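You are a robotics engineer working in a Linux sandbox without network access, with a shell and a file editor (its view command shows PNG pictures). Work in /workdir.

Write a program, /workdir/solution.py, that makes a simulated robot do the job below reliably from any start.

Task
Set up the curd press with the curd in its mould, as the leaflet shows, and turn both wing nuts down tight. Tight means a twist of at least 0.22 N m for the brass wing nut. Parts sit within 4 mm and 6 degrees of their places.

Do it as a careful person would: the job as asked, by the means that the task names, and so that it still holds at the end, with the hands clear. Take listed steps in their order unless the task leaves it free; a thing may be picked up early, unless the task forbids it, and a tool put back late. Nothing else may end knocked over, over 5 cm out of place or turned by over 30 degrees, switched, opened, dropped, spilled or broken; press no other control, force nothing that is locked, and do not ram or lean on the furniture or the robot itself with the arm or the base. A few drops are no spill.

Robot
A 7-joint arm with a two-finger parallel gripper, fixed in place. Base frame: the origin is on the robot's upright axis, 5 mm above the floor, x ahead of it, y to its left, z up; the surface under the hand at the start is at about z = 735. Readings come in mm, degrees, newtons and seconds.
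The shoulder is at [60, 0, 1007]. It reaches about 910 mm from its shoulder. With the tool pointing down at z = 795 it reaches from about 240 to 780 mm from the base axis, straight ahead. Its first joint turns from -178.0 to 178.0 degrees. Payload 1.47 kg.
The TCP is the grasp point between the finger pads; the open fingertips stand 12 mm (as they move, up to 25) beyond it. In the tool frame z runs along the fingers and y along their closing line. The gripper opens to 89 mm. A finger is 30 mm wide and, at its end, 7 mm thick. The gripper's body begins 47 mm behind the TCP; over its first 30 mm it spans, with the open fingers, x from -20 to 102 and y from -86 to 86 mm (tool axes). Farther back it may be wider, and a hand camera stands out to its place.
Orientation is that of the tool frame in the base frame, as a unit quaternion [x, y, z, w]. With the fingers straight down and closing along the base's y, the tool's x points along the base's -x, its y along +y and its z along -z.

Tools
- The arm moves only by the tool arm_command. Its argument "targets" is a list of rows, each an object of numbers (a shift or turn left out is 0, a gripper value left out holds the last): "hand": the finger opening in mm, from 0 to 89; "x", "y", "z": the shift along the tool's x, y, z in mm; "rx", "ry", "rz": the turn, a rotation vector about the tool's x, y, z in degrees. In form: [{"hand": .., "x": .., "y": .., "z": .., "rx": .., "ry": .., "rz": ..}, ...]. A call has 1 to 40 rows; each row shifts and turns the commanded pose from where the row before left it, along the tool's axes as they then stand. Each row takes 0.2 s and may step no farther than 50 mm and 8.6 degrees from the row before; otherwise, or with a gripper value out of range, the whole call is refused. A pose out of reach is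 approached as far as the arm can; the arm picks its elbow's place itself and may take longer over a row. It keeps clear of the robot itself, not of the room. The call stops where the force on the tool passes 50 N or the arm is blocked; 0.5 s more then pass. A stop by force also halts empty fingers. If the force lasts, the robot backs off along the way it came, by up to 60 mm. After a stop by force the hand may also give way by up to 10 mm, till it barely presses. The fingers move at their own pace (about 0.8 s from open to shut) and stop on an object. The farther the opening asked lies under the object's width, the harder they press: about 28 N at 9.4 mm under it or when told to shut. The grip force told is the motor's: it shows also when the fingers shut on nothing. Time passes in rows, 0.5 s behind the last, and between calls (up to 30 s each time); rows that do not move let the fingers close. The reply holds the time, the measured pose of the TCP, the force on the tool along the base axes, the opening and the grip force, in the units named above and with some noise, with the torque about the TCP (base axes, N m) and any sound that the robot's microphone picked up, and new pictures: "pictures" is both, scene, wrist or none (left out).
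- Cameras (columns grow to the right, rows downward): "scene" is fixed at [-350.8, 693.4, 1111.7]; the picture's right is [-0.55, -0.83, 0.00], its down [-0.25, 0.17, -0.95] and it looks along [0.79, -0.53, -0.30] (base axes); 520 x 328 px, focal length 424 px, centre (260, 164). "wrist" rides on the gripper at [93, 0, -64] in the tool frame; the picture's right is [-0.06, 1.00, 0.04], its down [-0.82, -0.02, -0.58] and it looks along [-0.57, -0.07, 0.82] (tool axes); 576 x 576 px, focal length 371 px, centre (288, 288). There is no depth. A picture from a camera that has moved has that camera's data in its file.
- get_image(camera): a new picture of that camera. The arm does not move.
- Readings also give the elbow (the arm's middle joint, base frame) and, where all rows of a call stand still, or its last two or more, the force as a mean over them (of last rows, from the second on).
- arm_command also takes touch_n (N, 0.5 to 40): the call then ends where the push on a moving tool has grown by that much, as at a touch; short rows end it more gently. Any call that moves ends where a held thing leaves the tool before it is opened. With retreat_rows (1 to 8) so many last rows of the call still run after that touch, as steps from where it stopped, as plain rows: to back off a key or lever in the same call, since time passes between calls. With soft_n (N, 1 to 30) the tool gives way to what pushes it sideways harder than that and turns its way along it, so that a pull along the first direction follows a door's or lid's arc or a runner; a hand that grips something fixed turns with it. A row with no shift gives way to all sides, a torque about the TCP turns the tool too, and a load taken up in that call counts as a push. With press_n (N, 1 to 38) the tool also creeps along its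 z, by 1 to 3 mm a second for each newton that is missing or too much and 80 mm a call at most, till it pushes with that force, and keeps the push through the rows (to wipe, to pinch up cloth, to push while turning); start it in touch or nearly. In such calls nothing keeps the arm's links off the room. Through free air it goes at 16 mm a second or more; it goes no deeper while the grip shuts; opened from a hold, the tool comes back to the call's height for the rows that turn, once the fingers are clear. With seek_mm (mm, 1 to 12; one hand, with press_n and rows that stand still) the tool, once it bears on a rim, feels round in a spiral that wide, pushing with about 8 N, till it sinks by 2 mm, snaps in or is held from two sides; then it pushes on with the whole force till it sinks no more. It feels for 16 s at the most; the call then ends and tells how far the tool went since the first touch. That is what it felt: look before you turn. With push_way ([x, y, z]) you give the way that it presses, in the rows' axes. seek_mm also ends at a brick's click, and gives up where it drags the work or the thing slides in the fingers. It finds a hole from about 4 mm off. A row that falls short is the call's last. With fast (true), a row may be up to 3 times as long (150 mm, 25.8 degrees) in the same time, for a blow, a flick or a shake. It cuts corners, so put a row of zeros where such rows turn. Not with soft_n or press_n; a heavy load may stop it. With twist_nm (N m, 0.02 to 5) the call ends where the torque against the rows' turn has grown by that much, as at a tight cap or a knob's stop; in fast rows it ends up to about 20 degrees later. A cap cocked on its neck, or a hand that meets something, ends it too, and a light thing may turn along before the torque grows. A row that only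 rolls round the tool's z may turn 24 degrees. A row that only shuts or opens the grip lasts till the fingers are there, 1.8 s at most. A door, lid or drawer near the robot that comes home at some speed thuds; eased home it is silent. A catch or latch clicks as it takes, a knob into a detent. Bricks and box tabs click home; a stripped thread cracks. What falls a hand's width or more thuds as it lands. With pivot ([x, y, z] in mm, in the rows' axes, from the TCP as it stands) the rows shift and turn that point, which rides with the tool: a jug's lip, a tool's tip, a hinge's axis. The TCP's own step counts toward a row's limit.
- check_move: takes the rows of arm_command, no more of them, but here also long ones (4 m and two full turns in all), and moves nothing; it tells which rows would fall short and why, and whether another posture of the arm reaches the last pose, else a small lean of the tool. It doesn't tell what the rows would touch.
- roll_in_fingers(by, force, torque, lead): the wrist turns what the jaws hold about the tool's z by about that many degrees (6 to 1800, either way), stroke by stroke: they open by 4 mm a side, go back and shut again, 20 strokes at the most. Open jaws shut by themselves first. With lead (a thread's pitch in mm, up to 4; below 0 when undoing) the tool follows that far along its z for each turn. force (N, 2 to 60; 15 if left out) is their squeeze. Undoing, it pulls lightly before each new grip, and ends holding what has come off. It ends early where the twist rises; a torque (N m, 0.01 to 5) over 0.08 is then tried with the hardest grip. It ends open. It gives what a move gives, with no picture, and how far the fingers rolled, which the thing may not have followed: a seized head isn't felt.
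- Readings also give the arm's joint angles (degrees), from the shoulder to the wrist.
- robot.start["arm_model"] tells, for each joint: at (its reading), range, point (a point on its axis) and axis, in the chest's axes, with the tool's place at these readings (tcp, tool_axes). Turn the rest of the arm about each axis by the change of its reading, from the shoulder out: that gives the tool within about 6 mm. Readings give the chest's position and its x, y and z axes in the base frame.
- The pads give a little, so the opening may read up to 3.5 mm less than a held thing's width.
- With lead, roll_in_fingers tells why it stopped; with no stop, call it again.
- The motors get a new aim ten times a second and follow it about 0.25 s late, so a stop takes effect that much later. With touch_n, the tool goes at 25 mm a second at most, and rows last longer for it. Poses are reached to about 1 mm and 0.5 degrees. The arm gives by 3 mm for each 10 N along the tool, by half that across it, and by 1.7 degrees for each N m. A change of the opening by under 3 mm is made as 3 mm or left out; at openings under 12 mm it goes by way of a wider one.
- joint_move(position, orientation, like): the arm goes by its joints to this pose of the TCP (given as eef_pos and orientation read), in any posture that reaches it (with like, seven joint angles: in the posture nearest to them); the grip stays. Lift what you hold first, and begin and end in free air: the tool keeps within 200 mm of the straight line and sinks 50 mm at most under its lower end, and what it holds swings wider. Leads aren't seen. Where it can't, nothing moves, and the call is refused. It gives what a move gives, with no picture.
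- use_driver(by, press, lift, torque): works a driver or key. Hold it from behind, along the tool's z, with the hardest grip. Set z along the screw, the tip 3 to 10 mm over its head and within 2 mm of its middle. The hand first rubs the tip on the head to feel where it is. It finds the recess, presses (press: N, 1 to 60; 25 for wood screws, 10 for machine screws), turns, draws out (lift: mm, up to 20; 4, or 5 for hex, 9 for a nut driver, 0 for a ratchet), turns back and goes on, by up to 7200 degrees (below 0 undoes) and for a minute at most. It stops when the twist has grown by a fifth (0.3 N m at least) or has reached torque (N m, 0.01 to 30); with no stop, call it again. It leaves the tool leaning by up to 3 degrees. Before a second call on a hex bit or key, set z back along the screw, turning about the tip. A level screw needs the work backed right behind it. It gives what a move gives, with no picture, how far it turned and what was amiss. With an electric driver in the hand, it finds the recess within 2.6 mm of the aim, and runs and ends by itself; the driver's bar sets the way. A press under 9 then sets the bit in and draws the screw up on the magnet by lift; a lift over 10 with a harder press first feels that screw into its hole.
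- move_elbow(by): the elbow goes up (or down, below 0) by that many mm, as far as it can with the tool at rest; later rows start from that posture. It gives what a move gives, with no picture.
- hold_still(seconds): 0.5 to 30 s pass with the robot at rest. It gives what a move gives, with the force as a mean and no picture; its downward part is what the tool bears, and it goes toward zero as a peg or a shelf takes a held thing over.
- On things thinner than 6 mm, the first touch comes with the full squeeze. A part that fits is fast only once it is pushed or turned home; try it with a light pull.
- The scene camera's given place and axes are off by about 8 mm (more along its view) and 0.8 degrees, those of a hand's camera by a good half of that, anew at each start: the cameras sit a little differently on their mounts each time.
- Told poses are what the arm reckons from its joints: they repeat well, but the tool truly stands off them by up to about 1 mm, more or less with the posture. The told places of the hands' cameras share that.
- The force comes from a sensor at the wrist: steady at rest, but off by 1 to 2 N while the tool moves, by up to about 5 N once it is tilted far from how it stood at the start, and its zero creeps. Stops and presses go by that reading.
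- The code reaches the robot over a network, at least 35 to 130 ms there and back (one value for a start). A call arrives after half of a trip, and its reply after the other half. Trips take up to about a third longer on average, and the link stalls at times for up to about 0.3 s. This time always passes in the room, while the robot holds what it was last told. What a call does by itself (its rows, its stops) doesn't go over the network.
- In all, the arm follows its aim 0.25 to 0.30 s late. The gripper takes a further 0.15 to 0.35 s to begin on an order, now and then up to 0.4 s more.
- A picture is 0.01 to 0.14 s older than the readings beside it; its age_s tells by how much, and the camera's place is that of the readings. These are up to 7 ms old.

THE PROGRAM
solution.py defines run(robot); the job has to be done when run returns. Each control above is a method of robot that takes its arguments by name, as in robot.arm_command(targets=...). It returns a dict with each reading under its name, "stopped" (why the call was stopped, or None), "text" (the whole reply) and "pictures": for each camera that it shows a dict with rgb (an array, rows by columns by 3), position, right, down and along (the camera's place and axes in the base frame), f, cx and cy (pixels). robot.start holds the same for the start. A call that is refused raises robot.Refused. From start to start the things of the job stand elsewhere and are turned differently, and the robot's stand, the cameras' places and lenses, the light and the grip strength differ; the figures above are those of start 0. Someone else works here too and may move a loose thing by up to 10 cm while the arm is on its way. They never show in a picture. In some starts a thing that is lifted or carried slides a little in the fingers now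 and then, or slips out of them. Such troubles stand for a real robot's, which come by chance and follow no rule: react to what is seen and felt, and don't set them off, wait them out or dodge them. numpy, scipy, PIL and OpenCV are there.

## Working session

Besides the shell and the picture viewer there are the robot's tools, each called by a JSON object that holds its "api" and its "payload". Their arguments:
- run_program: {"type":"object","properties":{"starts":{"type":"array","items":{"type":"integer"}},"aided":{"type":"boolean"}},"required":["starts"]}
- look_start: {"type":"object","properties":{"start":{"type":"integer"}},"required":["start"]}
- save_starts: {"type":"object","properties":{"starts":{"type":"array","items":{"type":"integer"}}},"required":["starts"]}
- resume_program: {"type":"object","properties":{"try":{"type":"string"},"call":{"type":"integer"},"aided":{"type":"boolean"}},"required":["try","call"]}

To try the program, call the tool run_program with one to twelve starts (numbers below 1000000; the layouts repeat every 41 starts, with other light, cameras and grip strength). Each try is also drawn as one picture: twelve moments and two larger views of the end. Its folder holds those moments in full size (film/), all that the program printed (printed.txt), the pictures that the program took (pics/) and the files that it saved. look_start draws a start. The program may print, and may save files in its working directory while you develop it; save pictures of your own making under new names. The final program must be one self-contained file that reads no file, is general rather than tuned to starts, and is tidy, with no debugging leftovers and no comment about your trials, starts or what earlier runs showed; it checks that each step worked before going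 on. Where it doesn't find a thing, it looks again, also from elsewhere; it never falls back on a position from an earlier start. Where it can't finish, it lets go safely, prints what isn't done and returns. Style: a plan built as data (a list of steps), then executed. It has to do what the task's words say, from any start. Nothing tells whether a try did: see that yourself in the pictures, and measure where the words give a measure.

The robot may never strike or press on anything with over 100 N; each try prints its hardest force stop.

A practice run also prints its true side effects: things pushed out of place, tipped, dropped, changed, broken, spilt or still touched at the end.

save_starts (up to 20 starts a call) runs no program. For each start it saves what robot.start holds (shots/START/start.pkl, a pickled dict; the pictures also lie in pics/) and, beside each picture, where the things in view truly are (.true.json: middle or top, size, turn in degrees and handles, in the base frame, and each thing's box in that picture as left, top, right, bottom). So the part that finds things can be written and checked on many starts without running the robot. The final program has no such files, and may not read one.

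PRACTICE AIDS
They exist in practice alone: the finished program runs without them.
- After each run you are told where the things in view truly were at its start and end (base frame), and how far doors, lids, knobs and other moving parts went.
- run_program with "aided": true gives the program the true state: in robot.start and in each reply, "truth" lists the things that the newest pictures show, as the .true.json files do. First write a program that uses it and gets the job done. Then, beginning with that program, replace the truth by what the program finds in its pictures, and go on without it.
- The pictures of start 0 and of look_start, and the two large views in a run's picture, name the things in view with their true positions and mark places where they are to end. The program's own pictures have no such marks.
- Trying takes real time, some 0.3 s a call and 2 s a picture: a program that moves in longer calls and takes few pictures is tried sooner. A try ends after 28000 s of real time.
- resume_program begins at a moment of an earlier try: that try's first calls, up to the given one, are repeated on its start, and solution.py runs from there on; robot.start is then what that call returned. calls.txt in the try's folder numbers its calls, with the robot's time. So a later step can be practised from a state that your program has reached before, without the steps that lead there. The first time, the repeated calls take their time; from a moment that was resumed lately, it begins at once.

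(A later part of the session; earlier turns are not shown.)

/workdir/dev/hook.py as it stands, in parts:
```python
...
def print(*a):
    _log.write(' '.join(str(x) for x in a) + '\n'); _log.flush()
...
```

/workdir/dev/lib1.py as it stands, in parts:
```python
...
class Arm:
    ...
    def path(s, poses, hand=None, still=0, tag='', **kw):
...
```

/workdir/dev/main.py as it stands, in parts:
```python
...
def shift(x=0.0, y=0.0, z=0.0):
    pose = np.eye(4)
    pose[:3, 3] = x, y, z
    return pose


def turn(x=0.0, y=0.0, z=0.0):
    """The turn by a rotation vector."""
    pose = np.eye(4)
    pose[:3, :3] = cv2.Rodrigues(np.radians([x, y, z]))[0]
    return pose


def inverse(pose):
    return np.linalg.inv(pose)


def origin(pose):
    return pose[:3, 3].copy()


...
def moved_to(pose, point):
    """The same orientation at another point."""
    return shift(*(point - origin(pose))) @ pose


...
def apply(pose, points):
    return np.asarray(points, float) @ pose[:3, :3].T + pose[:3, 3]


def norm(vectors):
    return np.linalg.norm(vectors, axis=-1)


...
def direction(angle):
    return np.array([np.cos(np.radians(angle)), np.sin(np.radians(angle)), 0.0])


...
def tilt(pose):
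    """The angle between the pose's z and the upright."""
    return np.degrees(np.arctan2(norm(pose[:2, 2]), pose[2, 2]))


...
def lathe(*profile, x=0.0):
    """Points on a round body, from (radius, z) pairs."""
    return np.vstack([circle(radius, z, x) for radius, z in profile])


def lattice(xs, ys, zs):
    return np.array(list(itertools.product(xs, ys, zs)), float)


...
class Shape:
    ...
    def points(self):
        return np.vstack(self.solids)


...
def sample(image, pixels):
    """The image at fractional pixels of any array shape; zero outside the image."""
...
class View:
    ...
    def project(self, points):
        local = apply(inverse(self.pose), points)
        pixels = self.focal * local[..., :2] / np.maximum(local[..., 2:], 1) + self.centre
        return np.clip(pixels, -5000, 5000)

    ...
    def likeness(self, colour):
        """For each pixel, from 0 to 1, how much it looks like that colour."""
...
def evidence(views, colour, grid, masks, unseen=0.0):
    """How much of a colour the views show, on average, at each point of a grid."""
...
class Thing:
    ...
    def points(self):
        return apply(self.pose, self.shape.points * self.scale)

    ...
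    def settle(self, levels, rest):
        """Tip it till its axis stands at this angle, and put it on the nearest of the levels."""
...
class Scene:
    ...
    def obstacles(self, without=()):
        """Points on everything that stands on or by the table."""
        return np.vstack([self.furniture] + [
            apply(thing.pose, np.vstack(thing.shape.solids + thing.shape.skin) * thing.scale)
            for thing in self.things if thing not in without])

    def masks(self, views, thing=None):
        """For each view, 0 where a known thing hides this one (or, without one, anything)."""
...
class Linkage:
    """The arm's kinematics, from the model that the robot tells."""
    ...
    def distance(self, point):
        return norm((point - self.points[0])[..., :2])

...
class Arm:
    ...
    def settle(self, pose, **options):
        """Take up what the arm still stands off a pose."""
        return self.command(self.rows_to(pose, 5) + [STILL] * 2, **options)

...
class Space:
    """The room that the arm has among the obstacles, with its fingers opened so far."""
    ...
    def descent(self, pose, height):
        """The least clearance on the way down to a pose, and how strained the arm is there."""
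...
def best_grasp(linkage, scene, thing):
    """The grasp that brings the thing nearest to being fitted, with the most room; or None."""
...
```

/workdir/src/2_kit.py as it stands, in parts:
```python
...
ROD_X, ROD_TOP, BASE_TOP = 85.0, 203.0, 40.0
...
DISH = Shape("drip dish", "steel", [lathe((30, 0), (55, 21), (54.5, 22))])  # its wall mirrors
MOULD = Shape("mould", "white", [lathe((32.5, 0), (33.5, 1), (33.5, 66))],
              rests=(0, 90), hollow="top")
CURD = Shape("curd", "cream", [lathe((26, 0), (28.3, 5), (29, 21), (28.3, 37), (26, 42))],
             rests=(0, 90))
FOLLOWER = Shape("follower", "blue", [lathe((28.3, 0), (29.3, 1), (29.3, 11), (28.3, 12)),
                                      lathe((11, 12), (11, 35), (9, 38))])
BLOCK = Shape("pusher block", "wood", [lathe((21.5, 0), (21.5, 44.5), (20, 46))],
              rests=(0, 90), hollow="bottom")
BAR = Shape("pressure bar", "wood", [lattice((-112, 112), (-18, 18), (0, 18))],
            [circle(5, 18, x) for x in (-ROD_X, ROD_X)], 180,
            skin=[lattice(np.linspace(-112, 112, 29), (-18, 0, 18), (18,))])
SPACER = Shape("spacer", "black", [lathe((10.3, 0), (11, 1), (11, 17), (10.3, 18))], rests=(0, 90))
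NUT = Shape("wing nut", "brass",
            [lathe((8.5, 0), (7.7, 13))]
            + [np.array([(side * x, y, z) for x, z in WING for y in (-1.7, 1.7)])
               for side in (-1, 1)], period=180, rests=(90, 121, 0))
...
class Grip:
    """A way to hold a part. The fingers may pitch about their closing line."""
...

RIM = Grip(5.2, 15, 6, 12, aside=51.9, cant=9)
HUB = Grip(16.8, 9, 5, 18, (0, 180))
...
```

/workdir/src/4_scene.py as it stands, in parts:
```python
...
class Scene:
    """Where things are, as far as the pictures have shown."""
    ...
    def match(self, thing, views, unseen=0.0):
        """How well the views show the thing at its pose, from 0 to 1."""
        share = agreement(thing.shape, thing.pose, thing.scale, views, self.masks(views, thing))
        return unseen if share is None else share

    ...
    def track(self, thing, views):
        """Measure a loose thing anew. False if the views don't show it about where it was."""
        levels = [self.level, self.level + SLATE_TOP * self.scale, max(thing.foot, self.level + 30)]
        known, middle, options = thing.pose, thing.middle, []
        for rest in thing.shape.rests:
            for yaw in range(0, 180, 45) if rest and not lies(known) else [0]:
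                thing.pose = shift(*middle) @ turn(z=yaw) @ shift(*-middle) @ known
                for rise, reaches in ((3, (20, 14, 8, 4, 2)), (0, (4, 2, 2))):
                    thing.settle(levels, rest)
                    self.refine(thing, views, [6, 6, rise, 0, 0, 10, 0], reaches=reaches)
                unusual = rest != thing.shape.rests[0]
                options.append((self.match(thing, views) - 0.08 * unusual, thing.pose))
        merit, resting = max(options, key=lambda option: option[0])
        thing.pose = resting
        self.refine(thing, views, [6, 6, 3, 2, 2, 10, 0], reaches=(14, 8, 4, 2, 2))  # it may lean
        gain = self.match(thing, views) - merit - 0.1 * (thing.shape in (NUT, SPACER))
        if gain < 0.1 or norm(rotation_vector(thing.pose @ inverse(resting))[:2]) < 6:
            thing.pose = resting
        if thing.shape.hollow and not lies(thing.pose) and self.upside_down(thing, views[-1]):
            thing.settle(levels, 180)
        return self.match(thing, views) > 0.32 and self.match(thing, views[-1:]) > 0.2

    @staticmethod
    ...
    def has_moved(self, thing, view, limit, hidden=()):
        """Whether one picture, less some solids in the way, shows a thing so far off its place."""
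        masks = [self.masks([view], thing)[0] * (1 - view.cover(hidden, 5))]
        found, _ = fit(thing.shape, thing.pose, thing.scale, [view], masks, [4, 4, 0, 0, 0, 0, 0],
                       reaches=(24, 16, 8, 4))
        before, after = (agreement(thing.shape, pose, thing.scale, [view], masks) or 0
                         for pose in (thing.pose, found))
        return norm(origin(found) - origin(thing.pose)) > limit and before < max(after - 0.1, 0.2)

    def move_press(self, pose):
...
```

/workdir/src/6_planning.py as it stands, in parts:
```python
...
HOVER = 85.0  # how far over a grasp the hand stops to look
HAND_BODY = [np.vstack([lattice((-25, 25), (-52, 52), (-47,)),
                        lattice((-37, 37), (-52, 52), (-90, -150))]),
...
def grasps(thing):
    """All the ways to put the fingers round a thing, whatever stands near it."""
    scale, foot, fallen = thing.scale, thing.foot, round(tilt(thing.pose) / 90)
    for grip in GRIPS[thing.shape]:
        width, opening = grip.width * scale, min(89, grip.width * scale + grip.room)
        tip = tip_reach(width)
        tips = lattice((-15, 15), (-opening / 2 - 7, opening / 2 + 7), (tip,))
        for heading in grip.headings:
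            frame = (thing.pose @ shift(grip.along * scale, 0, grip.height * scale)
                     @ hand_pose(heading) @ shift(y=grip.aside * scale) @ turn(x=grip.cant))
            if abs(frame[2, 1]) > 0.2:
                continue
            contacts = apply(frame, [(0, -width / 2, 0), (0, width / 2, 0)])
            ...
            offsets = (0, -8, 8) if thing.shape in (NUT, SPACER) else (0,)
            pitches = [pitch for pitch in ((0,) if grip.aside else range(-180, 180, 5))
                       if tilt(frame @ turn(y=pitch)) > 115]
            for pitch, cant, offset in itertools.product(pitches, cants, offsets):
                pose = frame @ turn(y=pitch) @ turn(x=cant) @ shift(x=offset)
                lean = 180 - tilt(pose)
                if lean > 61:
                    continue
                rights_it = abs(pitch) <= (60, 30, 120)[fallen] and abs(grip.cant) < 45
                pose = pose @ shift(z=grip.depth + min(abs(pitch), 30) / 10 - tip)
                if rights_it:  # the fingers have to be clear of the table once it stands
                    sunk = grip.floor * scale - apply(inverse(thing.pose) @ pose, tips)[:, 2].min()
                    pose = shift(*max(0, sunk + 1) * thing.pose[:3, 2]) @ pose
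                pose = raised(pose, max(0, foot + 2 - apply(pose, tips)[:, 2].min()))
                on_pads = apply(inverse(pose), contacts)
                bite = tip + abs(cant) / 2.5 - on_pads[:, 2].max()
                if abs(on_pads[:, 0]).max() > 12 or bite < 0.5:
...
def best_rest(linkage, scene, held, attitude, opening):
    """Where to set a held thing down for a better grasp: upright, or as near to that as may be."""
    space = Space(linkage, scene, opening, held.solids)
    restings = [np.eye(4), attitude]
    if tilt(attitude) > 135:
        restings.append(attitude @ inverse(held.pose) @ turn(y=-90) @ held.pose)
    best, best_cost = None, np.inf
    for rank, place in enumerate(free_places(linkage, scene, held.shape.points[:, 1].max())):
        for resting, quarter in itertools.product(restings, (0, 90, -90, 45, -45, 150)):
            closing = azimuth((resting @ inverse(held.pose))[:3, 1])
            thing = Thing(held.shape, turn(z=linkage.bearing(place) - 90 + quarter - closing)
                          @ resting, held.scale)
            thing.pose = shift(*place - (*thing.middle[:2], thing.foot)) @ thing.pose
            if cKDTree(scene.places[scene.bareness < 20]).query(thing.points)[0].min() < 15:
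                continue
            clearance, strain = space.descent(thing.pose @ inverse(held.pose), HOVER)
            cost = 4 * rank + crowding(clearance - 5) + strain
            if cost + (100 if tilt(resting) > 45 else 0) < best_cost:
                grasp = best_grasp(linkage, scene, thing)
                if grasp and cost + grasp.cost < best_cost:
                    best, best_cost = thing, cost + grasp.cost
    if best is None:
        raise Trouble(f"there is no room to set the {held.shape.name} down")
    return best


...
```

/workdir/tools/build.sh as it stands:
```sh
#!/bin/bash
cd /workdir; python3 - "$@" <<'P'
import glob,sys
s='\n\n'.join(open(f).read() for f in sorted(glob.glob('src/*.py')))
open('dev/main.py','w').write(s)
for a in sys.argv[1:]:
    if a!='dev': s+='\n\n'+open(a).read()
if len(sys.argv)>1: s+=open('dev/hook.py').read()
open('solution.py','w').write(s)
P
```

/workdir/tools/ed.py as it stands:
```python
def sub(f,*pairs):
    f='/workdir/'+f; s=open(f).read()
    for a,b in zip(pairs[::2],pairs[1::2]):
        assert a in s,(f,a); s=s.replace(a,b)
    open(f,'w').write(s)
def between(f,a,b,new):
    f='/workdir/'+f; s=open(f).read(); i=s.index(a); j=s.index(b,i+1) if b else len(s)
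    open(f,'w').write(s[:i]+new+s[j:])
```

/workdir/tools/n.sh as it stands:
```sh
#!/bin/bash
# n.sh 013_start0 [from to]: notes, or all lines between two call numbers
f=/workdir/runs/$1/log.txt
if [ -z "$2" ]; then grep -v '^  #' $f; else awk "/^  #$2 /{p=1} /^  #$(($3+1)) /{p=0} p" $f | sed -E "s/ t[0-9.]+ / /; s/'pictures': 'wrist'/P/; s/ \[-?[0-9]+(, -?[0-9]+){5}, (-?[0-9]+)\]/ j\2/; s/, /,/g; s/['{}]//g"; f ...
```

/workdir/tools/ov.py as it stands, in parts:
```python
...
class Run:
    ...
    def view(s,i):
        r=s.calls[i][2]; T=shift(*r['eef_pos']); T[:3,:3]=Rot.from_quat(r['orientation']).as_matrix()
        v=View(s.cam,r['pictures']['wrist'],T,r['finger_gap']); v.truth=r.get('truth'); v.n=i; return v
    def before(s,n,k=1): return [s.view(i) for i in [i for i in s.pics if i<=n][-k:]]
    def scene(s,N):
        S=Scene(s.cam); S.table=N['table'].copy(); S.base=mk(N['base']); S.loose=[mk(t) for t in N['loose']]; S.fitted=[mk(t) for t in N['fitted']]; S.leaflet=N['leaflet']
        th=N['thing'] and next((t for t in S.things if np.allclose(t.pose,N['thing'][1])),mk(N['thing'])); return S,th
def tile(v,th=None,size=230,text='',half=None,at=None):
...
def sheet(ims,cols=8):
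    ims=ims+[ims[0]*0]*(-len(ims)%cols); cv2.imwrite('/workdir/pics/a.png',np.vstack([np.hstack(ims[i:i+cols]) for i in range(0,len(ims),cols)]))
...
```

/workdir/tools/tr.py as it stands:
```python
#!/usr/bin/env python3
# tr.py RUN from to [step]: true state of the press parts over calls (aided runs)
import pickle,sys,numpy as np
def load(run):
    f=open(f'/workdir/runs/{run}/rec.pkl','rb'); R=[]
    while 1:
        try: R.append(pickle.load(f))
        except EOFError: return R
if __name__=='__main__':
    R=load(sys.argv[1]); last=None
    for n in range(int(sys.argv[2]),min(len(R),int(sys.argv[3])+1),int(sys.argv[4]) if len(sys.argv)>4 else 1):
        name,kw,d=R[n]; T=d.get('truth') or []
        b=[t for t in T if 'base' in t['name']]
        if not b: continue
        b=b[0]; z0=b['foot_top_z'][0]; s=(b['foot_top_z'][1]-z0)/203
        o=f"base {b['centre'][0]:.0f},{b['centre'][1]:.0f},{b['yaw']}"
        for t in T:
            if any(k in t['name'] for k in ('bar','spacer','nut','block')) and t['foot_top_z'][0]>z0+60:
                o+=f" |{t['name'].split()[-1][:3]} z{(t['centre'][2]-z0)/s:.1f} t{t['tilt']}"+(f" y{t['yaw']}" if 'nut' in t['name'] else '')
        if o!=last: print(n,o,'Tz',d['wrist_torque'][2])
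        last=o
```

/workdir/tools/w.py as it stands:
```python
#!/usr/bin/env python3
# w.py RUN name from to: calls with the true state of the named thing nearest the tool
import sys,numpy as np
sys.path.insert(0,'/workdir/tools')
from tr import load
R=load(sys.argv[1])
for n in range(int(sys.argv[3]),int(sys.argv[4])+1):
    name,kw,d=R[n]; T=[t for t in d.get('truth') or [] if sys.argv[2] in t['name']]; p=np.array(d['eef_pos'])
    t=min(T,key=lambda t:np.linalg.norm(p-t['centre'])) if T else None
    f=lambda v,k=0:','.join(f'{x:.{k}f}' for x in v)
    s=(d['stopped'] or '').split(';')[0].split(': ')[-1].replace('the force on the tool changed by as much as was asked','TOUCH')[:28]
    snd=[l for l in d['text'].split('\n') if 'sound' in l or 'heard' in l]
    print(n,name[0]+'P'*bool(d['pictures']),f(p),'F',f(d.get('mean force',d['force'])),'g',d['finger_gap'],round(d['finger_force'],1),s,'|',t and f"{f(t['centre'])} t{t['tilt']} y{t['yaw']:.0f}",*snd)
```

```bash
cd /workdir && tools/n.sh 024_start31 | grep -v ' base ' | head -62 | cut -c1-170; tools/n.sh 024_start31 261 266 | cut -c1-220
```

```text
== look the table over
N#33 table felt 1.46 level 735.95 loose 10 
== put the drip dish in the ring
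N#41 tracked drip dish [269.9 450.1 748.2] foot 0.0 ERR [-1.1 0.1 0.4]
N#45 gripped held ERR [-0.2 0.1 0.5]
N#50 over seat held ERR [-0.6 0.2 0.9]
N#52 gate held ERR [-0.2 0.2 0.6]
N#53 left 1.7 held ERR [-0.5 0.4 -0.2]
N#64 fitted off 1.7 match 0.875 0.910 drip dish [502. 347.7 787.4] foot 39.2 ERR [-0. 0.7 -0.4]
== stand the mould in the dish
N#73 tracked mould [420.2 510.4 769.7] foot 0.0 ERR [-0.8 1.4 0.4]
N#77 gripped held ERR [-0.7 0.4 0.3]
N#82 over seat held ERR [-0.3 3.9 4.2] truetilt 2
N#84 gate held ERR [0.7 3.8 3.3] truetilt 2
N#85 caught 7.5 held ERR [0.2 3.2 3.4] truetilt 2
N#86 left 4.4 held ERR [0. 2. 2.8] truetilt 2
N#95 fitted off 2.2 match 0.574 0.577 mould [501.4 344.8 812.7] foot 43.0 ERR [-0.6 0.8 0.4]
stand the mould in the dish: the mould sits off its seat
N#116 tracked mould [501.8 344.9 812.7] foot 43.0 ERR [-0.2 0.9 0.4]
N#122 gripped held ERR [-0.1 1.1 0.1]
stand the mould in the dish: the mould slipped out of the fingers
N#145 fitted off 1.8 match 0.700 0.561 mould [502.1 345.7 812.2] foot 42.5 ERR [0.1 0.7 -0.1]
== put the curd in the mould
N#152 tracked curd [426.9 682.1 758.] foot 0.0 ERR [-1.1 0.1 0.4]
N#158 gripped held ERR [-0.9 0.2 0.2]
N#160 over rest held ERR [-0.3 0.8 0.5]
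N#169 tracked curd [277.8 478.3 758.] foot 0.0 ERR [-0.2 0.3 0.4]
N#175 gripped held ERR [-1.1 0.2 0.4]
N#180 over seat held ERR [-0.5 0.3 -0.2]
N#182 gate held ERR [-0.7 0.1 0.3]
N#183 left -0.3 held ERR [-0.1 0.1 0.1]
N#192 fitted off 2.7 match 0.327 0.732 curd [503.4 346.8 803.2] foot 45.3 ERR [-0.6 1.8 -1.3]
== lay the follower on the curd
N#199 tracked follower [186.4 596.7 756.] foot 0.0 ERR [-0.6 -0.3 0.4]
N#203 gripped held ERR [-1.4 0.6 0.4]
N#208 over seat held ERR [-0.6 1.3 0.4]
N#210 gate held ERR [-0.6 0.4 -0.2]
N#211 left 0.7 held ERR [-0.5 0.2 -0.4]
N#218 fitted off 1.5 match 0.610 0.890 follower [501.8 346.2 844.5] foot 88.5 ERR [-0.2 0.2 0.9]
== set the pusher block over the knob
N#227 tracked pusher block [566.9 154. 759.9] foot 0.0 ERR [0.9 -0. 0.4]
N#231 gripped held ERR [0.2 1. 0.3]
N#236 over seat held ERR [0.1 1.5 0.]
N#238 gate held ERR [-0.1 0.6 0.]
N#239 left 1.2 held ERR [-0.1 1.1 0.1]
N#246 fitted off 0.5 match 0.577 0.978 pusher block [500.9 346.8 859.3] foot 99.3 ERR [-0.1 0.8 -0.3]
== slide the bar over the rods
N#253 tracked pressure bar [676.5 165.6 746.2] foot 0.0 ERR [0.5 0.6 0.4] yaw 0.4
N#257 gripped held ERR [-80.3 42. 0.2] yaw 0.4
N#262 over seat held ERR [46.6 -76.1 0.5] yaw 0.7
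N#264 gate held ERR [47. -76.4 0.8] yaw 0.7 truetilt 1
N#265 caught 54.2 held ERR [46.6 -76.4 -1.] yaw 0.8 truetilt 1
N#266 left 35.1 held ERR [46.4 -73.1 -11.5] truetilt 15
slide the bar over the rods: the pressure bar didn't come to rest on its seat
N#270 over rest held ERR [29.6 -83.7 1.9] truetilt 6
N#294 tracked pressure bar [278.9 463. 746.2] foot 0.0 ERR [30.9 -87. 0.4] yaw 0.2
N#298 gripped held ERR [32. -86.8 -0.2] yaw 0.4
N#303 over seat held ERR [47.8 -78.3 2.] yaw 0.4
N#305 gate held ERR [48.8 -77.3 -0.5] yaw -0.2
N#306 caught 54.6 held ERR [48.6 -77.8 -0.4] yaw -0.2
N#307 left 29.9 held ERR [47.7 -73.1 -11.3] yaw -0.1 truetilt 18
slide the bar over the rods: the pressure bar didn't come to rest on its seat
 #261 j [500.7,346.4,987.8] F [-0.1,0.5,-1.5] Tz 0.0 gap 35.2 28.6 j-82 
 #262 a [500.8,346.6,987.0] F [0.0,0.53,-1.45] Tz 0.01 gap 35.2 27.7 j-82 P 
N#262 over seat held ERR [46.6 -76.1 0.5] yaw 0.7
 #263 a [501.2,346.6,976.5] F [0.0,0.5,-1.4] Tz 0.02 gap 35.2 27.4 j-82 touch_n: 4.0 
 #264 a [501.2,346.4,977.5] F [0.05,0.33,-1.16] Tz 0.01 gap 35.2 27.4 j-82 
N#264 gate held ERR [47. -76.4 0.8] yaw 0.7 truetilt 1
 #265 a [500.8,346.2,962.4] F [0.1,0.2,-0.3] Tz 0.01 gap 35.2 27.9 j-83 touch_n: 3 stopped in row 10: TOUCH 
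N#265 caught 54.2 held ERR [46.6 -76.4 -1.] yaw 0.8 truetilt 1
 #266 a [501.1,346.3,943.3] F [0.29,-0.35,2.54] Tz -0.04 gap 35.2 28.3 j-90 press_n: 5,seek_mm: 3 stopped in row 5: it sank and bears again,or is held from two sides the tool went since the first touch: [-0.2,-0.2,-19.1]
N#266 left 35.1 held ERR [46.4 -73.1 -11.5] truetilt 15
slide the bar over the rods: the pressure bar didnt come to rest on its seat
```

```bash
cd /workdir && tools/w.py 024_start24 spacer 210 216; tools/n.sh 024_start24 | tail -26 | grep -v ' base ' | cut -c1-170; python3 - <<'P'
import sys; sys.path.insert(0,'tools')
from ov import *
R=Run('024_start24'); ims=[]
for v in R.before(241,3): ims.append(tile(v,None,440))
R=Run('024_start31')
for i in (266,307,571): ims.append(tile(R.before(i,1)[0],None,440))
sheet(ims,3)
P
```

```text
N#241 tracked spacer [551.3 247.5 743.3] foot 0.0 tilt 90 s 0.998 ERR [0.3 0.5 3.3] truetilt 90
N#241 doubt spacer [551.3 247.5 743.3] foot 0.0 tilt 90 s 0.998 ERR [0.3 0.5 3.3] truetilt 90
put on the second spacer: the spacer wasn't taken: the fingers have no way to it
N#262 doubt spacer [551.4 247.6 743.] foot -0.3 tilt 90 s 0.998 ERR [0.4 0.6 3.] truetilt 90
put on the second spacer: the spacer wasn't taken: the fingers have no way to it
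N#283 doubt spacer [551.3 247.6 742.7] foot -0.6 tilt 90 s 0.998 ERR [0.3 0.6 2.7] truetilt 90
put on the second spacer: the spacer wasn't taken: the fingers have no way to it
N#304 doubt spacer [551.3 247.7 742.6] foot -0.7 tilt 90 s 0.998 ERR [0.3 0.7 2.6] truetilt 90
put on the second spacer: the spacer wasn't taken: the fingers have no way to it
N#332 tracked spacer [551.5 247.5 743.3] foot 0.0 tilt 90 s 0.998 ERR [0.5 0.5 3.3] truetilt 90
N#332 doubt spacer [551.5 247.5 743.3] foot 0.0 tilt 90 s 0.998 ERR [0.5 0.5 3.3] truetilt 90
put on the second spacer: the spacer wasn't taken: the fingers have no way to it
N#359 doubt spacer [311.8 104.5 741.3] foot 0.0 ERR [-0.2 -126.5 -164.7]
put on the second spacer: the spacer wasn't taken: it isn't where it was
N#403 tracked spacer [551.5 247.4 743.3] foot 0.0 tilt 90 s 0.998 ERR [0.5 0.4 3.3] truetilt 90
N#403 doubt spacer [551.5 247.4 743.3] foot 0.0 tilt 90 s 0.998 ERR [0.5 0.4 3.3] truetilt 90
put on the second spacer: the spacer wasn't taken: the fingers have no way to it
== let go
Not done: put on the second spacer; put on the first wing nut; run the first wing nut down; put on the second wing nut; run the second wing nut down; tighten both wing nu
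cpu 53.100bash: tools/w.py: Permission denied
```

View /workdir/pics/a.png

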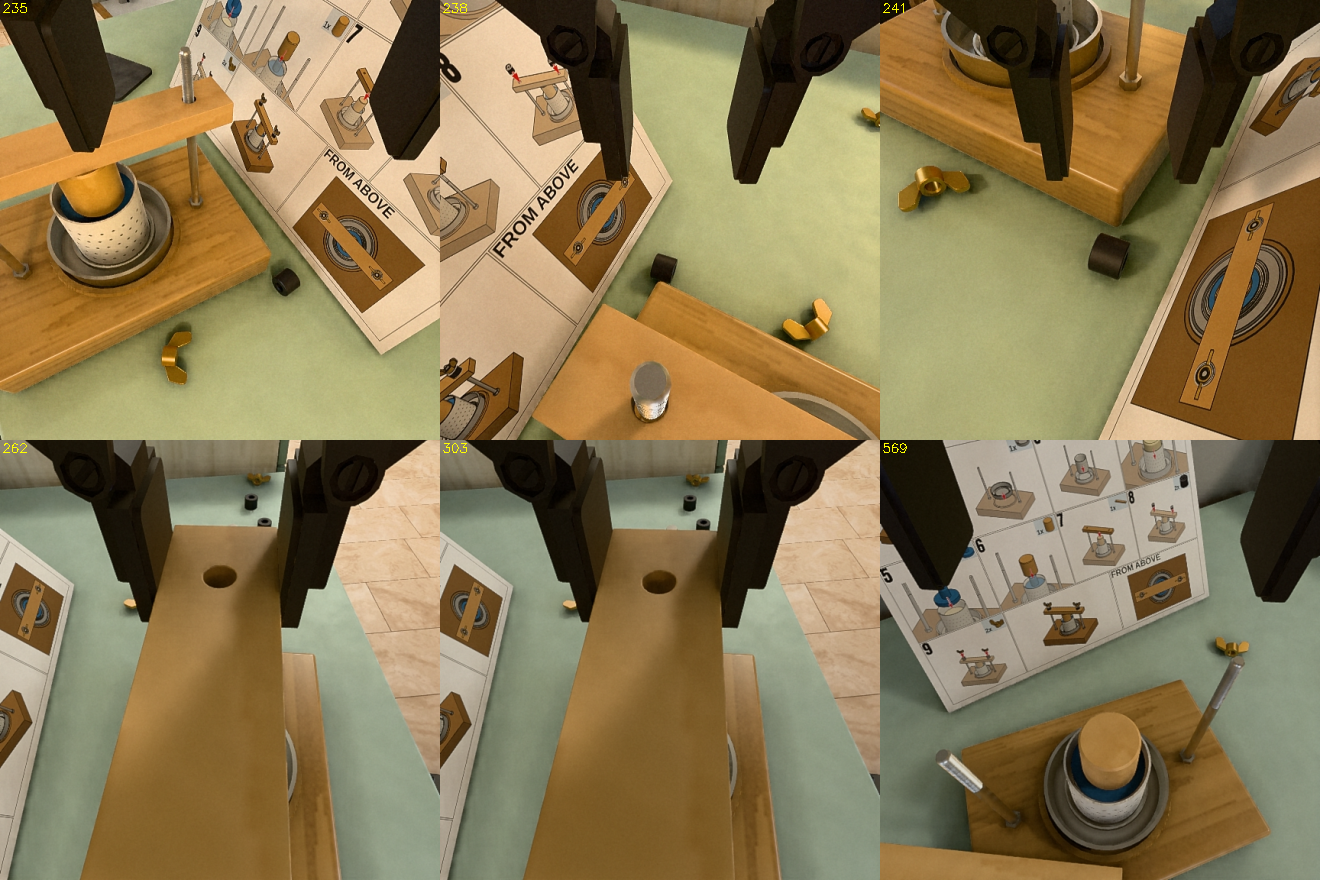

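```bash
cd /workdir && chmod +x tools/*.py; python3 tools/w.py 024_start24 spacer 208 216; cat > tools/slips.py <<'P'
# slips.py globs: where each slip happened
import sys,os,re,glob,numpy as np; sys.path.insert(0,'/workdir/tools')
from tr import load
for d in sorted(sum([glob.glob('/workdir/runs/'+a) for a in sys.argv[1:]],[])):
    n=g=0; R=None; picks=0
    for l in open(d+'/log.txt'):
        if l.startswith('  #'): n=int(l.split()[0][1:])
        if 'gripped' in l: g=n; picks+=1
        if 'slipped' in l:
            R=R or load(os.path.basename(d)); a,b=R[g][2],R[n][2]
            print(os.path.basename(d),l.split(': the ')[1].split(' slip')[0],'pick',picks,'calls',n-g,'dt %.1f'%(b['time']-a['time']),'moved',(np.array(b['eef_pos'])-a['eef_pos']).round(),(b['stopped'] or '')[:18])
P
python3 tools/slips.py '016_*' '017_*' '023_*' '024_*'; python3 - <<'P'
import sys; sys.path.insert(0,'/workdir/tools')
from tr import load
import numpy as np
R=load('024_start31')
for n in list(range(255,265))+list(range(296,305)): print(n,R[n][2]['wrist_torque'],R[n][2]['force'])
P
```

```text
208 j 513,-80,846 F 0,-0,-0 g 36.0 0.0  | 512,-80,741 t0 y-106
209 a 512,-80,762 F 0,-0,0 g 36.0 0.0  | 512,-80,741 t0 y-106
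210 aP 512,-80,761 F 0,-0,0 g 36.0 0.1  | 512,-80,741 t0 y-106
211 a 512,-80,762 F 0,-0,-0 g 22.0 27.4  | 512,-80,741 t0 y-106
212 a 513,-80,847 F 0,-0,-0 g 22.0 28.0  | 513,-80,826 t0 y-106
213 j 514,-80,933 F 0,-0,0 g 22.0 28.2  | 513,-80,912 t0 y-106
214 j 489,262,980 F -2,3,2 g 9.9 0.0 the held thing left the tool | 312,231,906 t0 y58 heard: thud
215 a 489,260,1014 F 0,-0,-0 g 9.9 0.0  | 312,231,906 t0 y58
216 a 489,260,1015 F 0,-0,-0 g 88.8 0.1  | 312,231,906 t0 y58
016_start14 curd pick 4 calls 2 dt 5.2 moved [ -65. -228.   82.] 
016_start22 curd pick 3 calls 1 dt 2.2 moved [-0.  0. 85.] stopped in row 6: 
016_start4 wing nut pick 10 calls 1 dt 1.9 moved [-0.  0. 84.] stopped in row 6: 
017_start12 curd pick 3 calls 1 dt 1.9 moved [-1. -0. 85.] 
017_start24 curd pick 3 calls 1 dt 1.9 moved [-1.  0. 86.] 
017_start24 pusher block pick 6 calls 1 dt 1.9 moved [ 1. -1. 85.] 
017_start3 curd pick 3 calls 1 dt 1.9 moved [ 0.  0. 85.] 
017_start3 wing nut pick 15 calls 8 dt 17.8 moved [ 119. -554.  108.] 
017_start5 pusher block pick 6 calls 1 dt 1.9 moved [ 0. -1. 80.] stopped in row 6: 
017_start6 pressure bar pick 7 calls 1 dt 1.5 moved [ 0. -0. 62.] stopped in row 5: 
017_start6 wing nut pick 11 calls 2 dt 6.9 moved [-12.  16.  85.] the held thing lef
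017_start9 drip dish pick 1 calls 3 dt 4.7 moved [104. -16. 259.] the held thing lef
023_start24 wing nut pick 12 calls 1 dt 2.1 moved [-0. -1. 86.] stopped in row 6: 
023_start5 wing nut pick 11 calls 3 dt 6.4 moved [125. -29. 104.] the held thing lef
023_start5 wing nut pick 16 calls 1 dt 1.7 moved [-1.  0. 85.] stopped in row 6: 
024_start24 spacer pick 8 calls 3 dt 4.9 moved [-23. 342. 219.] the held thing lef
024_start31 mould pick 3 calls 1 dt 1.5 moved [ 0.  0. 66.] stopped in row 5: 
024_start31 pressure bar pick 15 calls 11 dt 21.2 moved [ 222. -118.  252.] 
255 [-0.06, 0.01, 0.01] [0.0, 0.4, -0.5]
256 [-0.06, 0.0, 0.01] [0.0, 0.4, -0.3]
257 [-0.08, -0.05, 0.04] [0.3, 0.4, -0.3]
258 [-0.05, 0.06, 0.01] [-0.1, 0.5, -1.3]
259 [-0.03, 0.06, 0.01] [-0.1, 0.5, -1.4]
260 [-0.14, -0.05, 0.01] [0.0, 0.4, -1.3]
261 [-0.14, -0.05, 0.0] [-0.1, 0.5, -1.5]
262 [-0.16, -0.05, 0.01] [-0.1, 0.6, -1.5]
263 [-0.14, -0.05, 0.02] [0.0, 0.5, -1.4]
264 [-0.11, -0.04, 0.01] [0.1, 0.3, -1.1]
296 [-0.04, 0.02, 0.01] [0.1, 0.3, -0.5]
297 [-0.05, 0.02, 0.01] [0.2, 0.3, -0.3]
298 [-0.13, -0.02, 0.0] [0.0, 0.1, -0.1]
299 [-0.16, -0.03, 0.0] [0.1, 0.5, -1.5]
300 [-0.19, -0.04, -0.01] [0.0, 0.7, -1.4]
301 [-0.14, -0.02, 0.0] [0.3, 0.5, -1.5]
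302 [-0.13, -0.04, 0.0] [0.2, 0.3, -1.5]
303 [-0.14, -0.04, 0.0] [0.1, 0.4, -1.4]
304 [-0.12, -0.05, 0.01] [0.1, 0.3, -1.3]
```

```bash
cd /workdir && python3 - <<'P'
import sys; sys.path.insert(0,'/workdir/tools')
from tr import load
import numpy as np
R=load('024_start33'); A=[]
for n in range(2,len(R)):
    if R[n][0]=='joint_move' and R[n-1][0]=='joint_move':
        a,b=R[n-1][2],R[n][2]; A.append((np.abs(np.subtract(a['joint angles'],b['joint angles'])).max(),np.linalg.norm(np.subtract(a['eef_pos'],b['eef_pos'])),b['time']-a['time']))
print(' | '.join('%.0fdeg %.0fmm %.1fs'%a for a in sorted(A)[::2]))
P
python3 tools/w.py 017_start24 block 0 0; grep -n "slipped" -B4 runs/017_start24/log.txt | tail -5 | cut -c1-200;  grep -n "slipped" -B3 runs/017_start5/log.txt | head -4 | cut -c1-200; python3 tools/w.py 024_start31 mould 121 126
```

```text
3deg 17mm 0.9s | 6deg 34mm 0.9s | 8deg 45mm 1.0s | 12deg 70mm 1.1s | 13deg 79mm 1.1s | 15deg 90mm 1.1s | 17deg 97mm 1.2s | 20deg 126mm 1.2s | 20deg 124mm 1.3s | 22deg 136mm 1.2s | 36deg 275mm 2.3s | 37deg 176mm 1.6s | 48deg 73mm 1.8s | 50deg 417mm 1.8s | 56deg 63mm 1.9s | 58deg 399mm 2.8s | 62deg 422mm 2.1s | 67deg 467mm 2.3s | 97deg 401mm 2.7s | 114deg 216mm 3.1s | 144deg 18mm 3.6s | 183deg 34mm 4.4s | 184deg 444mm 4.4s | 188deg 40mm 4.5s
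0 sP 463,244,1026 F 0,0,0 g 88.8 0.1  | 550,101,755 t0 y-23
209-  #171 a t381.7 [549.4, 101.4, 782.2] F [0.43, -0.33, 0.25] Tz 0.0 gap 42.4 27.9 [11, 21, 0, 122, 0, 35, 60]   
210-  #172 a t382.5 [549.4, 101.4, 782.2] F [0.44, -0.3, 0.5] Tz 0.0 gap 42.4 27.7 [11, 21, 0, 122, 0, 35, 60] {'pictures': 'wrist'}  
211-N#172 gripped held ERR [ 0.1 -0.2 -0.1] yaw 0.0 truetilt 0 seen [-0.2  0.   0.7] -1.5
212-  #173 a t384.4 [550.0, 100.7, 867.2] F [0.4, -0.3, 0.0] Tz 0.0 gap 42.4 0.1 [11, 12, 0, 119, 0, 48, 60]   
213:set the pusher block over the knob: the pusher block slipped out of the fingers
204-  #168 a t351.5 [565.3, -136.1, 783.2] F [0.3, -0.31, 0.11] Tz 0.0 gap 39.5 26.7 [-15, 25, 0, 116, 0, 38, -4] {'pictures': 'wrist'}  
205-N#168 gripped held ERR [-0.1 -0.3  0.6] yaw 0.0 truetilt 0 seen [-0.2 -0.   0.5] -1.9
206-  #169 a t353.4 [565.3, -136.7, 863.0] F [0.3, 0.1, -0.6] Tz 0.0 gap 28.0 0.1 [-15, 17, 0, 113, 0, 49, -5]  stopped in row 6: the held thing left the tool 
207:set the pusher block over the knob: the pusher block slipped out of the fingers
121 aP 502,345,847 F 0,0,0 g 84.8 0.0  | 502,344,813 t0 y17
122 a 502,345,847 F 0,0,1 g 65.5 27.9  | 502,344,813 t0 y18
123 a 502,345,913 F 0,0,0 g 52.8 0.0 the held thing left the tool | 502,345,813 t0 y18
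124 a 502,345,1017 F 0,0,0 g 52.8 0.0  | 502,345,813 t0 y18
125 a 502,345,1016 F 0,0,-0 g 88.8 0.0  | 502,345,813 t0 y18
126 j 501,347,1037 F 0,0,0 g 88.8 0.0  | 502,345,813 t0 y18
```

```bash
cd /workdir && cat > tools/t7.py <<'P'
# t7.py: how often is a dropped part that came to rest against something graspable?
import sys; sys.path.insert(0,'/workdir/tools')
from ov import *
rng=np.random.default_rng(1)
def desc(g): return '-' if g is None else f"{g.cost:.0f}"
R=Run('024_start24'); L=Linkage(R.calls[0][2]); N=[N for N in R.notes if N['n']==241][0]; S,th=R.scene(N); g=best_grasp(L,S,th); print('024_24',desc(g),g and (g.grip.width,180-tilt(g.pose),Space(L,S,g.opening,without=[th]).descent(g.pose,85)))
for name in sys.argv[2:]:
    R=Run(name); L=Linkage(R.calls[0][2])
    for sh,rest in eval(sys.argv[1]):
        N=[N for N in R.notes if N['text']=='tracked' and N['thing'][0]==sh.name][0]; o=[]; t0=time.time()
        while len(o)<8:
            S,th=R.scene(N); ob=S.obstacles([th]); tree=cKDTree(ob[ob[:,2]<S.level+45,:2]); a=rng.uniform(0,360)
            th.pose=moved_to(turn(z=a+rng.normal(0,15)+(rng.uniform(0,360) if sh.period or rest%90 else 0))@turn(x=rest),origin(th.pose)); th.settle([S.level],rest)
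            for k in range(200):
                if tree.query(th.points[:,:2])[0].min()<4: break
                th.pose=shift(*2*direction(a))@th.pose
            else: continue
            g=best_grasp(L,S,th); near=min(S.things,key=lambda t:1e9 if t is th else norm(np.vstack([t.points]+[apply(t.pose,p*t.scale) for p in t.shape.skin])-th.middle).min())
            o.append(desc(g)+('' if g else near.shape.name[-4:]+'%.0f'%L.distance(th.middle)))
        print(name,sh.name,rest,*o,'%.0fs'%(time.time()-t0),flush=True)
P
timeout 570 python3 tools/t7.py "[(SPACER,90),(BLOCK,90),(MOULD,90),(CURD,90),(NUT,90)]" 024_start24 024_start28 024_start32
```

```text
024_24 - None
024_start24 spacer 90 -base542 - nut547 -base365 -base365 - nut543 -base344 - nut543 -base521 13s
024_start24 pusher block 90 - bar474 - nut454 334 - bar496 - nut479 - nut474 -base514 - bar478 3s
024_start24 mould 90 -base480 264 209 145 148 -ower587 -base386 260 2s
024_start24 curd 90 -base498 217 217 -base512 -base438 -ower659 -base416 -base535 3sTraceback (most recent call last):
  File "/workdir/tools/t7.py", line 10, in <module>
    N=[N for N in R.notes if N['text']=='tracked' and N['thing'][0]==sh.name][0]; o=[]; t0=time.time()
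      ~~~~~~~~~~~~~~~~~~~~~~~~~~~~~~~~~~~~~~~~~~~~~~~~~~~~~~~~~~~~~~~~~~~~~~~^^^
IndexError: list index out of range
```

```bash
cd /workdir && grep -n "def lattice" -A4 src/1_geometry.py; grep -n "def lies" -A3 src/1_geometry.py; cat > /tmp/b.py <<'P'
import sys; sys.path.insert(0,'/workdir/tools')
from ov import *
import os
for d in sorted(glob.glob('/workdir/runs/02[34]_*')+glob.glob('/workdir/runs/017_*')):
    R=Run(os.path.basename(d)); o=[]
    for N in R.notes:
        if N['text']=='tracked' and N['thing'][0]=='pressure bar' and len(o)<6:
            S,th=R.scene(N)
            P=apply(th.pose, np.array([[(x,y,18) for y in (-10,10)] for x in np.linspace(-100,100,21)])*th.scale)
            for V in (R.before(N['n'],2),[R.view(min(i for i in R.pics if i>N['n']))]):
                e=evidence(V,'wood',P,S.masks(V,th),unseen=1).max(1); o.append(f"{e.min():.2f}@{e.argmin()}")
    print(R.name[2:].replace('start',''),*o,end=' | ')
P
python3 /tmp/b.py
```

```text
108:def lattice(xs, ys, zs):
109-    return np.array(list(itertools.product(xs, ys, zs)), float)
93:def lies(pose):
94-    """Whether the pose's z is nearer to level than to upright."""
95-    return 45 < tilt(pose) < 135
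96-
7_10 1.00@0 1.00@0 1.00@0 0.46@3 | 7_11 1.00@0 1.00@0 | 7_12 1.00@0 1.00@0 | 7_13 1.00@0 1.00@0 | 7_24 | 7_26 | 7_3 1.00@0 0.81@16 | 7_5 | 7_6 1.00@0 1.00@0 1.00@0 1.00@0 | 7_7 1.00@0 1.00@0 1.00@0 1.00@0 | 7_8 1.00@0 1.00@0 | 7_9 1.00@0 1.00@0 | 3_10 1.00@0 1.00@0 1.00@0 0.58@3 | 3_24 0.50@0 0.01@2 | 3_26 | 3_27 0.86@9 1.00@0 | 3_5 1.00@0 1.00@0 | 3_8 1.00@0 1.00@0 | 4_24 0.50@0 0.01@2 | 4_26 1.00@0 1.00@0 | 4_28 1.00@0 1.00@0 0.81@0 0.01@0 | 4_29 1.00@0 0.89@4 | 4_30 0.83@0 0.01@5 | 4_31 1.00@0 0.01@12 0.00@13 0.01@12 0.00@13 0.01@12 | 4_32 1.00@0 1.00@0 | 4_33 1.00@0 1.00@0 | 
```

```bash
cd /workdir && python3 - <<'P'
import sys; sys.path.insert(0,'/workdir/tools')
from ov import *
ims=[];im2=[]
for name,k in (('024_start24',0),('024_start28',1),('024_start30',0),('024_start31',0)):
    R=Run(name); N=[N for N in R.notes if N['text']=='tracked' and N['thing'][0]=='pressure bar'][k]; S,th=R.scene(N)
    v=R.view(min(i for i in R.pics if i>N['n'])); ims.append(tile(v,None,380)); im2.append(cv2.resize(cv2.cvtColor(np.uint8(v.likeness('wood')*255),cv2.COLOR_GRAY2BGR)[::-1,::-1],(380,380)))
    P=apply(th.pose, np.array([(x,10,18) for x in np.linspace(-90,90,7)])*th.scale); np.set_printoptions(precision=2); print((sample(v.tones,v.project(P))-v.table_tone).T[:2])
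sheet(ims+im2,4)
P
```

```text
[[-0.03  0.21  0.22  0.27  0.3   0.3  -0.03]
 [ 0.39  0.12  0.05 -0.03 -0.17 -0.27  0.39]]
[[ 0.19  0.22  0.23  0.25  0.28  0.28  0.28]
 [ 0.03 -0.03 -0.09 -0.17 -0.4  -0.33 -0.35]]
[[ 0.03  0.03  0.18  0.22  0.27  0.28  0.27]
 [ 0.16  0.16 -0.07 -0.16 -0.37 -0.42 -0.36]]
[[ 0.07  0.31  0.32  0.35 -0.02  0.    0.07]
 [ 0.17 -0.33 -0.35 -0.43  0.04  0.03  0.17]]
```

View /workdir/pics/a.png

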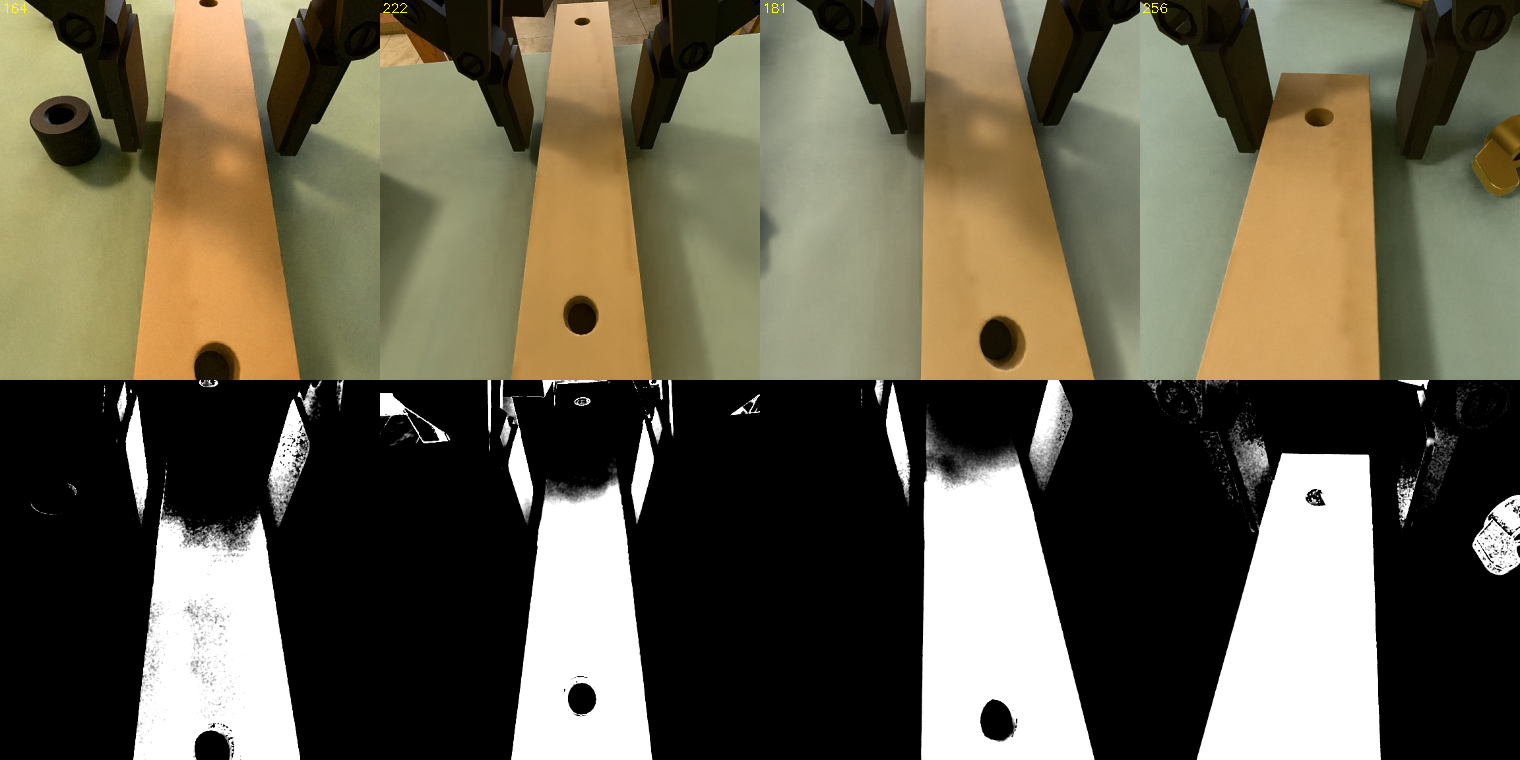

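```bash
cd /workdir && python3 - <<'P'
import sys; sys.path.insert(0,'tools')
from ed import *
sub('src/4_scene.py',
'''        return self.match(thing, views) > 0.32 and self.match(thing, views[-1:]) > 0.2
''','''        return (self.match(thing, views) > 0.32 and self.match(thing, views[-1:]) > 0.2
                and not self.lacks_holes(thing, views[-1]))

    @staticmethod
    def lacks_holes(thing, view):
        """Whether a bar is light where its holes should be: it has shifted along its length."""
        contrasts = []
        for x in (-ROD_X, ROD_X) if thing.shape is BAR else ():
            pixels = view.project(apply(thing.pose, lattice((x,), (0, -11, 11), (18,)) * thing.scale))
            if sample(view.clear, pixels).all():
                hole, *beside = sample(view.tones, pixels)[:, 2]
                contrasts.append(min(beside) - hole)
        Scene.dbg = contrasts
        return max(contrasts, default=1) < 0.2
''',
'''        return norm(origin(found) - origin(thing.pose)) > limit and before < max(after - 0.1, 0.2)
''','''        return (norm(origin(found) - origin(thing.pose)) > limit and before < max(after - 0.1, 0.2)
                or self.lacks_holes(thing, view))
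''')
between('src/2_kit.py','RIM = Grip',None,'''def end_grips(width, height, cant=90, **more):
    """The grips that close along a part's axis, for one that lies on its side."""
    return [Grip(width, height, 9, 14, (0, 180)[:1 + (cant < 90)], cant=side * cant, **more)
            for side in (1, -1)]


RIM = Grip(5.2, 15, 6, 12, aside=51.9, cant=9)
HUB = Grip(16.8, 9, 5, 18, (0, 180))
WING_TIPS = Grip(43.3, 18.5, 9, 13, (90, 270))
# The first grip of each part is the one for fitting it; the others only move it.
GRIPS = {
    DISH: [RIM],
    MOULD: [Grip(66.8, 54, 7, 20), *end_grips(66, 33)],
    CURD: [Grip(58, 27, 8, 20, slack=7), *end_grips(42, 21, slack=7)],
    FOLLOWER: [Grip(22, 28, 7, 20, floor=12), Grip(58.5, 8, 6, 16)],
    BLOCK: [Grip(42.8, 34, 8, 18), *end_grips(46, 23)],
    BAR: [Grip(36, 11, 8, 16, (0, 180), along=along) for along in (0, -35, 35)],
    SPACER: [Grip(22, 11, 7, 14), Grip(22, 16.5, 6, 14), *end_grips(18, 9)],
    NUT: [HUB, WING_TIPS, *end_grips(21.5, 10.7, slack=9), *end_grips(23.5, 8.6, 59, slack=11)],
}
''')
sub('src/2_kit.py','''                                      lathe((11, 12), (11, 35), (9, 38))])''','''                                      lathe((11, 12), (11, 35), (9, 38))], rests=(0, 127))''')
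sub('src/6_planning.py',
'''    scale, foot, fallen = thing.scale, thing.foot, round(tilt(thing.pose) / 90)
''','''    scale, foot, fallen = thing.scale, thing.foot, round(tilt(thing.pose) / 90)
    steepest = tilt(thing.pose) - 56 if tilt(thing.pose) > OVERTURNED else 30 if fallen else 60
''',
'''rights_it = abs(pitch) <= (60, 30, 120)[fallen] and''','''rights_it = abs(pitch) <= steepest and''',
'''    if tilt(attitude) > 135:
        restings.append(attitude @ inverse(held.pose) @ turn(y=-90) @ held.pose)
''','''    if tilt(attitude) > OVERTURNED:
        restings += [attitude @ inverse(held.pose) @ turn(y=way) @ held.pose for way in (-90, 90)]
''',
'''HAND_BODY =''','''OVERTURNED = 124  # a thing tipped farther can't be stood up in one go
HAND_BODY =''')
P
tools/build.sh dev; cat > /tmp/b.py <<'P'
import sys; sys.path.insert(0,'/workdir/tools')
from ov import *
import os
for d in sorted(glob.glob('/workdir/runs/02[34]_*')+glob.glob('/workdir/runs/01[67]_*')):
    R=Run(os.path.basename(d)); o=[]
    for N in R.notes:
        if N['text']=='tracked' and N['thing'][0]=='pressure bar' and len(o)<4:
            S,th=R.scene(N)
            for v in (R.before(N['n'],1)[0],R.view(min(i for i in R.pics if i>N['n']))):
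                S.lacks_holes(th,v); o.append('/'.join('%.1f'%c for c in Scene.dbg) or '-')
    if o: print(R.name[2:].replace('start',''),*o,end=' | ')
P
python3 /tmp/b.py; timeout 400 python3 tools/t7.py "[(SPACER,90),(BLOCK,90),(MOULD,90),(CURD,90),(FOLLOWER,127),(NUT,90)]" 024_start28 024_start32
```

```text
6_14 2.2/0.6 - 2.2/0.7 2.0 | 6_16 1.7/2.2 1.7 | 6_2 2.1/0.7 - | 6_20 1.8/2.2 1.7/1.8 | 6_22 1.8 1.8 1.8/2.3 - | 6_4 0.7 2.0/1.2 | 7_10 1.8/2.9 1.7 1.8/2.7 1.9 | 7_11 2.1/0.7 1.7 | 7_12 2.3/1.7 2.2 | 7_13 2.3/0.6 2.1 | 7_3 2.2/1.7 1.8 | 7_6 2.4/0.9 2.3/0.8 2.5/0.9 2.2/0.8 | 7_7 1.6 - 1.6/2.0 2.1 | 7_8 1.8/2.6 1.9 | 7_9 1.5/2.5 1.9 | 3_10 1.9/2.8 1.7 1.8/2.5 1.8 | 3_24 1.8/2.2 1.9 | 3_27 1.9/0.7 1.8/1.0 | 3_5 1.8/2.0 1.7 | 3_8 1.8/2.6 2.0 | 4_24 1.8/2.0 1.9 | 4_26 1.7/2.6 1.9 | 4_28 1.2 1.1 1.5/2.2 1.5/1.9 | 4_29 1.8/3.0 2.2 | 4_30 1.6/2.1 1.9 | 4_31 0.8 -0.1 -0.0 -0.0 | 4_32 2.1/1.1 1.8 | 4_33 2.3/0.8 1.9 | 024_24 257 (18, np.float64(0.0), (np.float64(9.301125653818332), np.float64(1.9061022640855363)))
024_start28 spacer 90 286 -acer420 312 -acer428 269 -base537 - nut557 254 20s
024_start28 pusher block 90 248 272 265 309 330 247 313 255 5s
024_start28 mould 90 237 240 276 259 240 154 237 208 3s
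024_start28 curd 90 212 243 243 263 240 212 246 253 4s
024_start28 follower 127 231 -base614 -base570 277 210 167 145 -base558 7s
024_start28 wing nut 90 244 -base605 245 351 338 244 261 339 18s
024_start32 spacer 90 -base460 348 322 -base526 -base484 224 276 -base525 21s
024_start32 pusher block 90 252 298 -base565 -base570 283 212 258 275 6s
024_start32 mould 90 240 171 246 150 155 209 220 239 3s
024_start32 curd 90 242 239 241 -base515 240 268 225 172 6s
024_start32 follower 127 -base434 157 216 214 151 211 -base316 -base500 6s
024_start32 wing nut 90 436 -base541 291 243 356 -base608 604 389 23s
```

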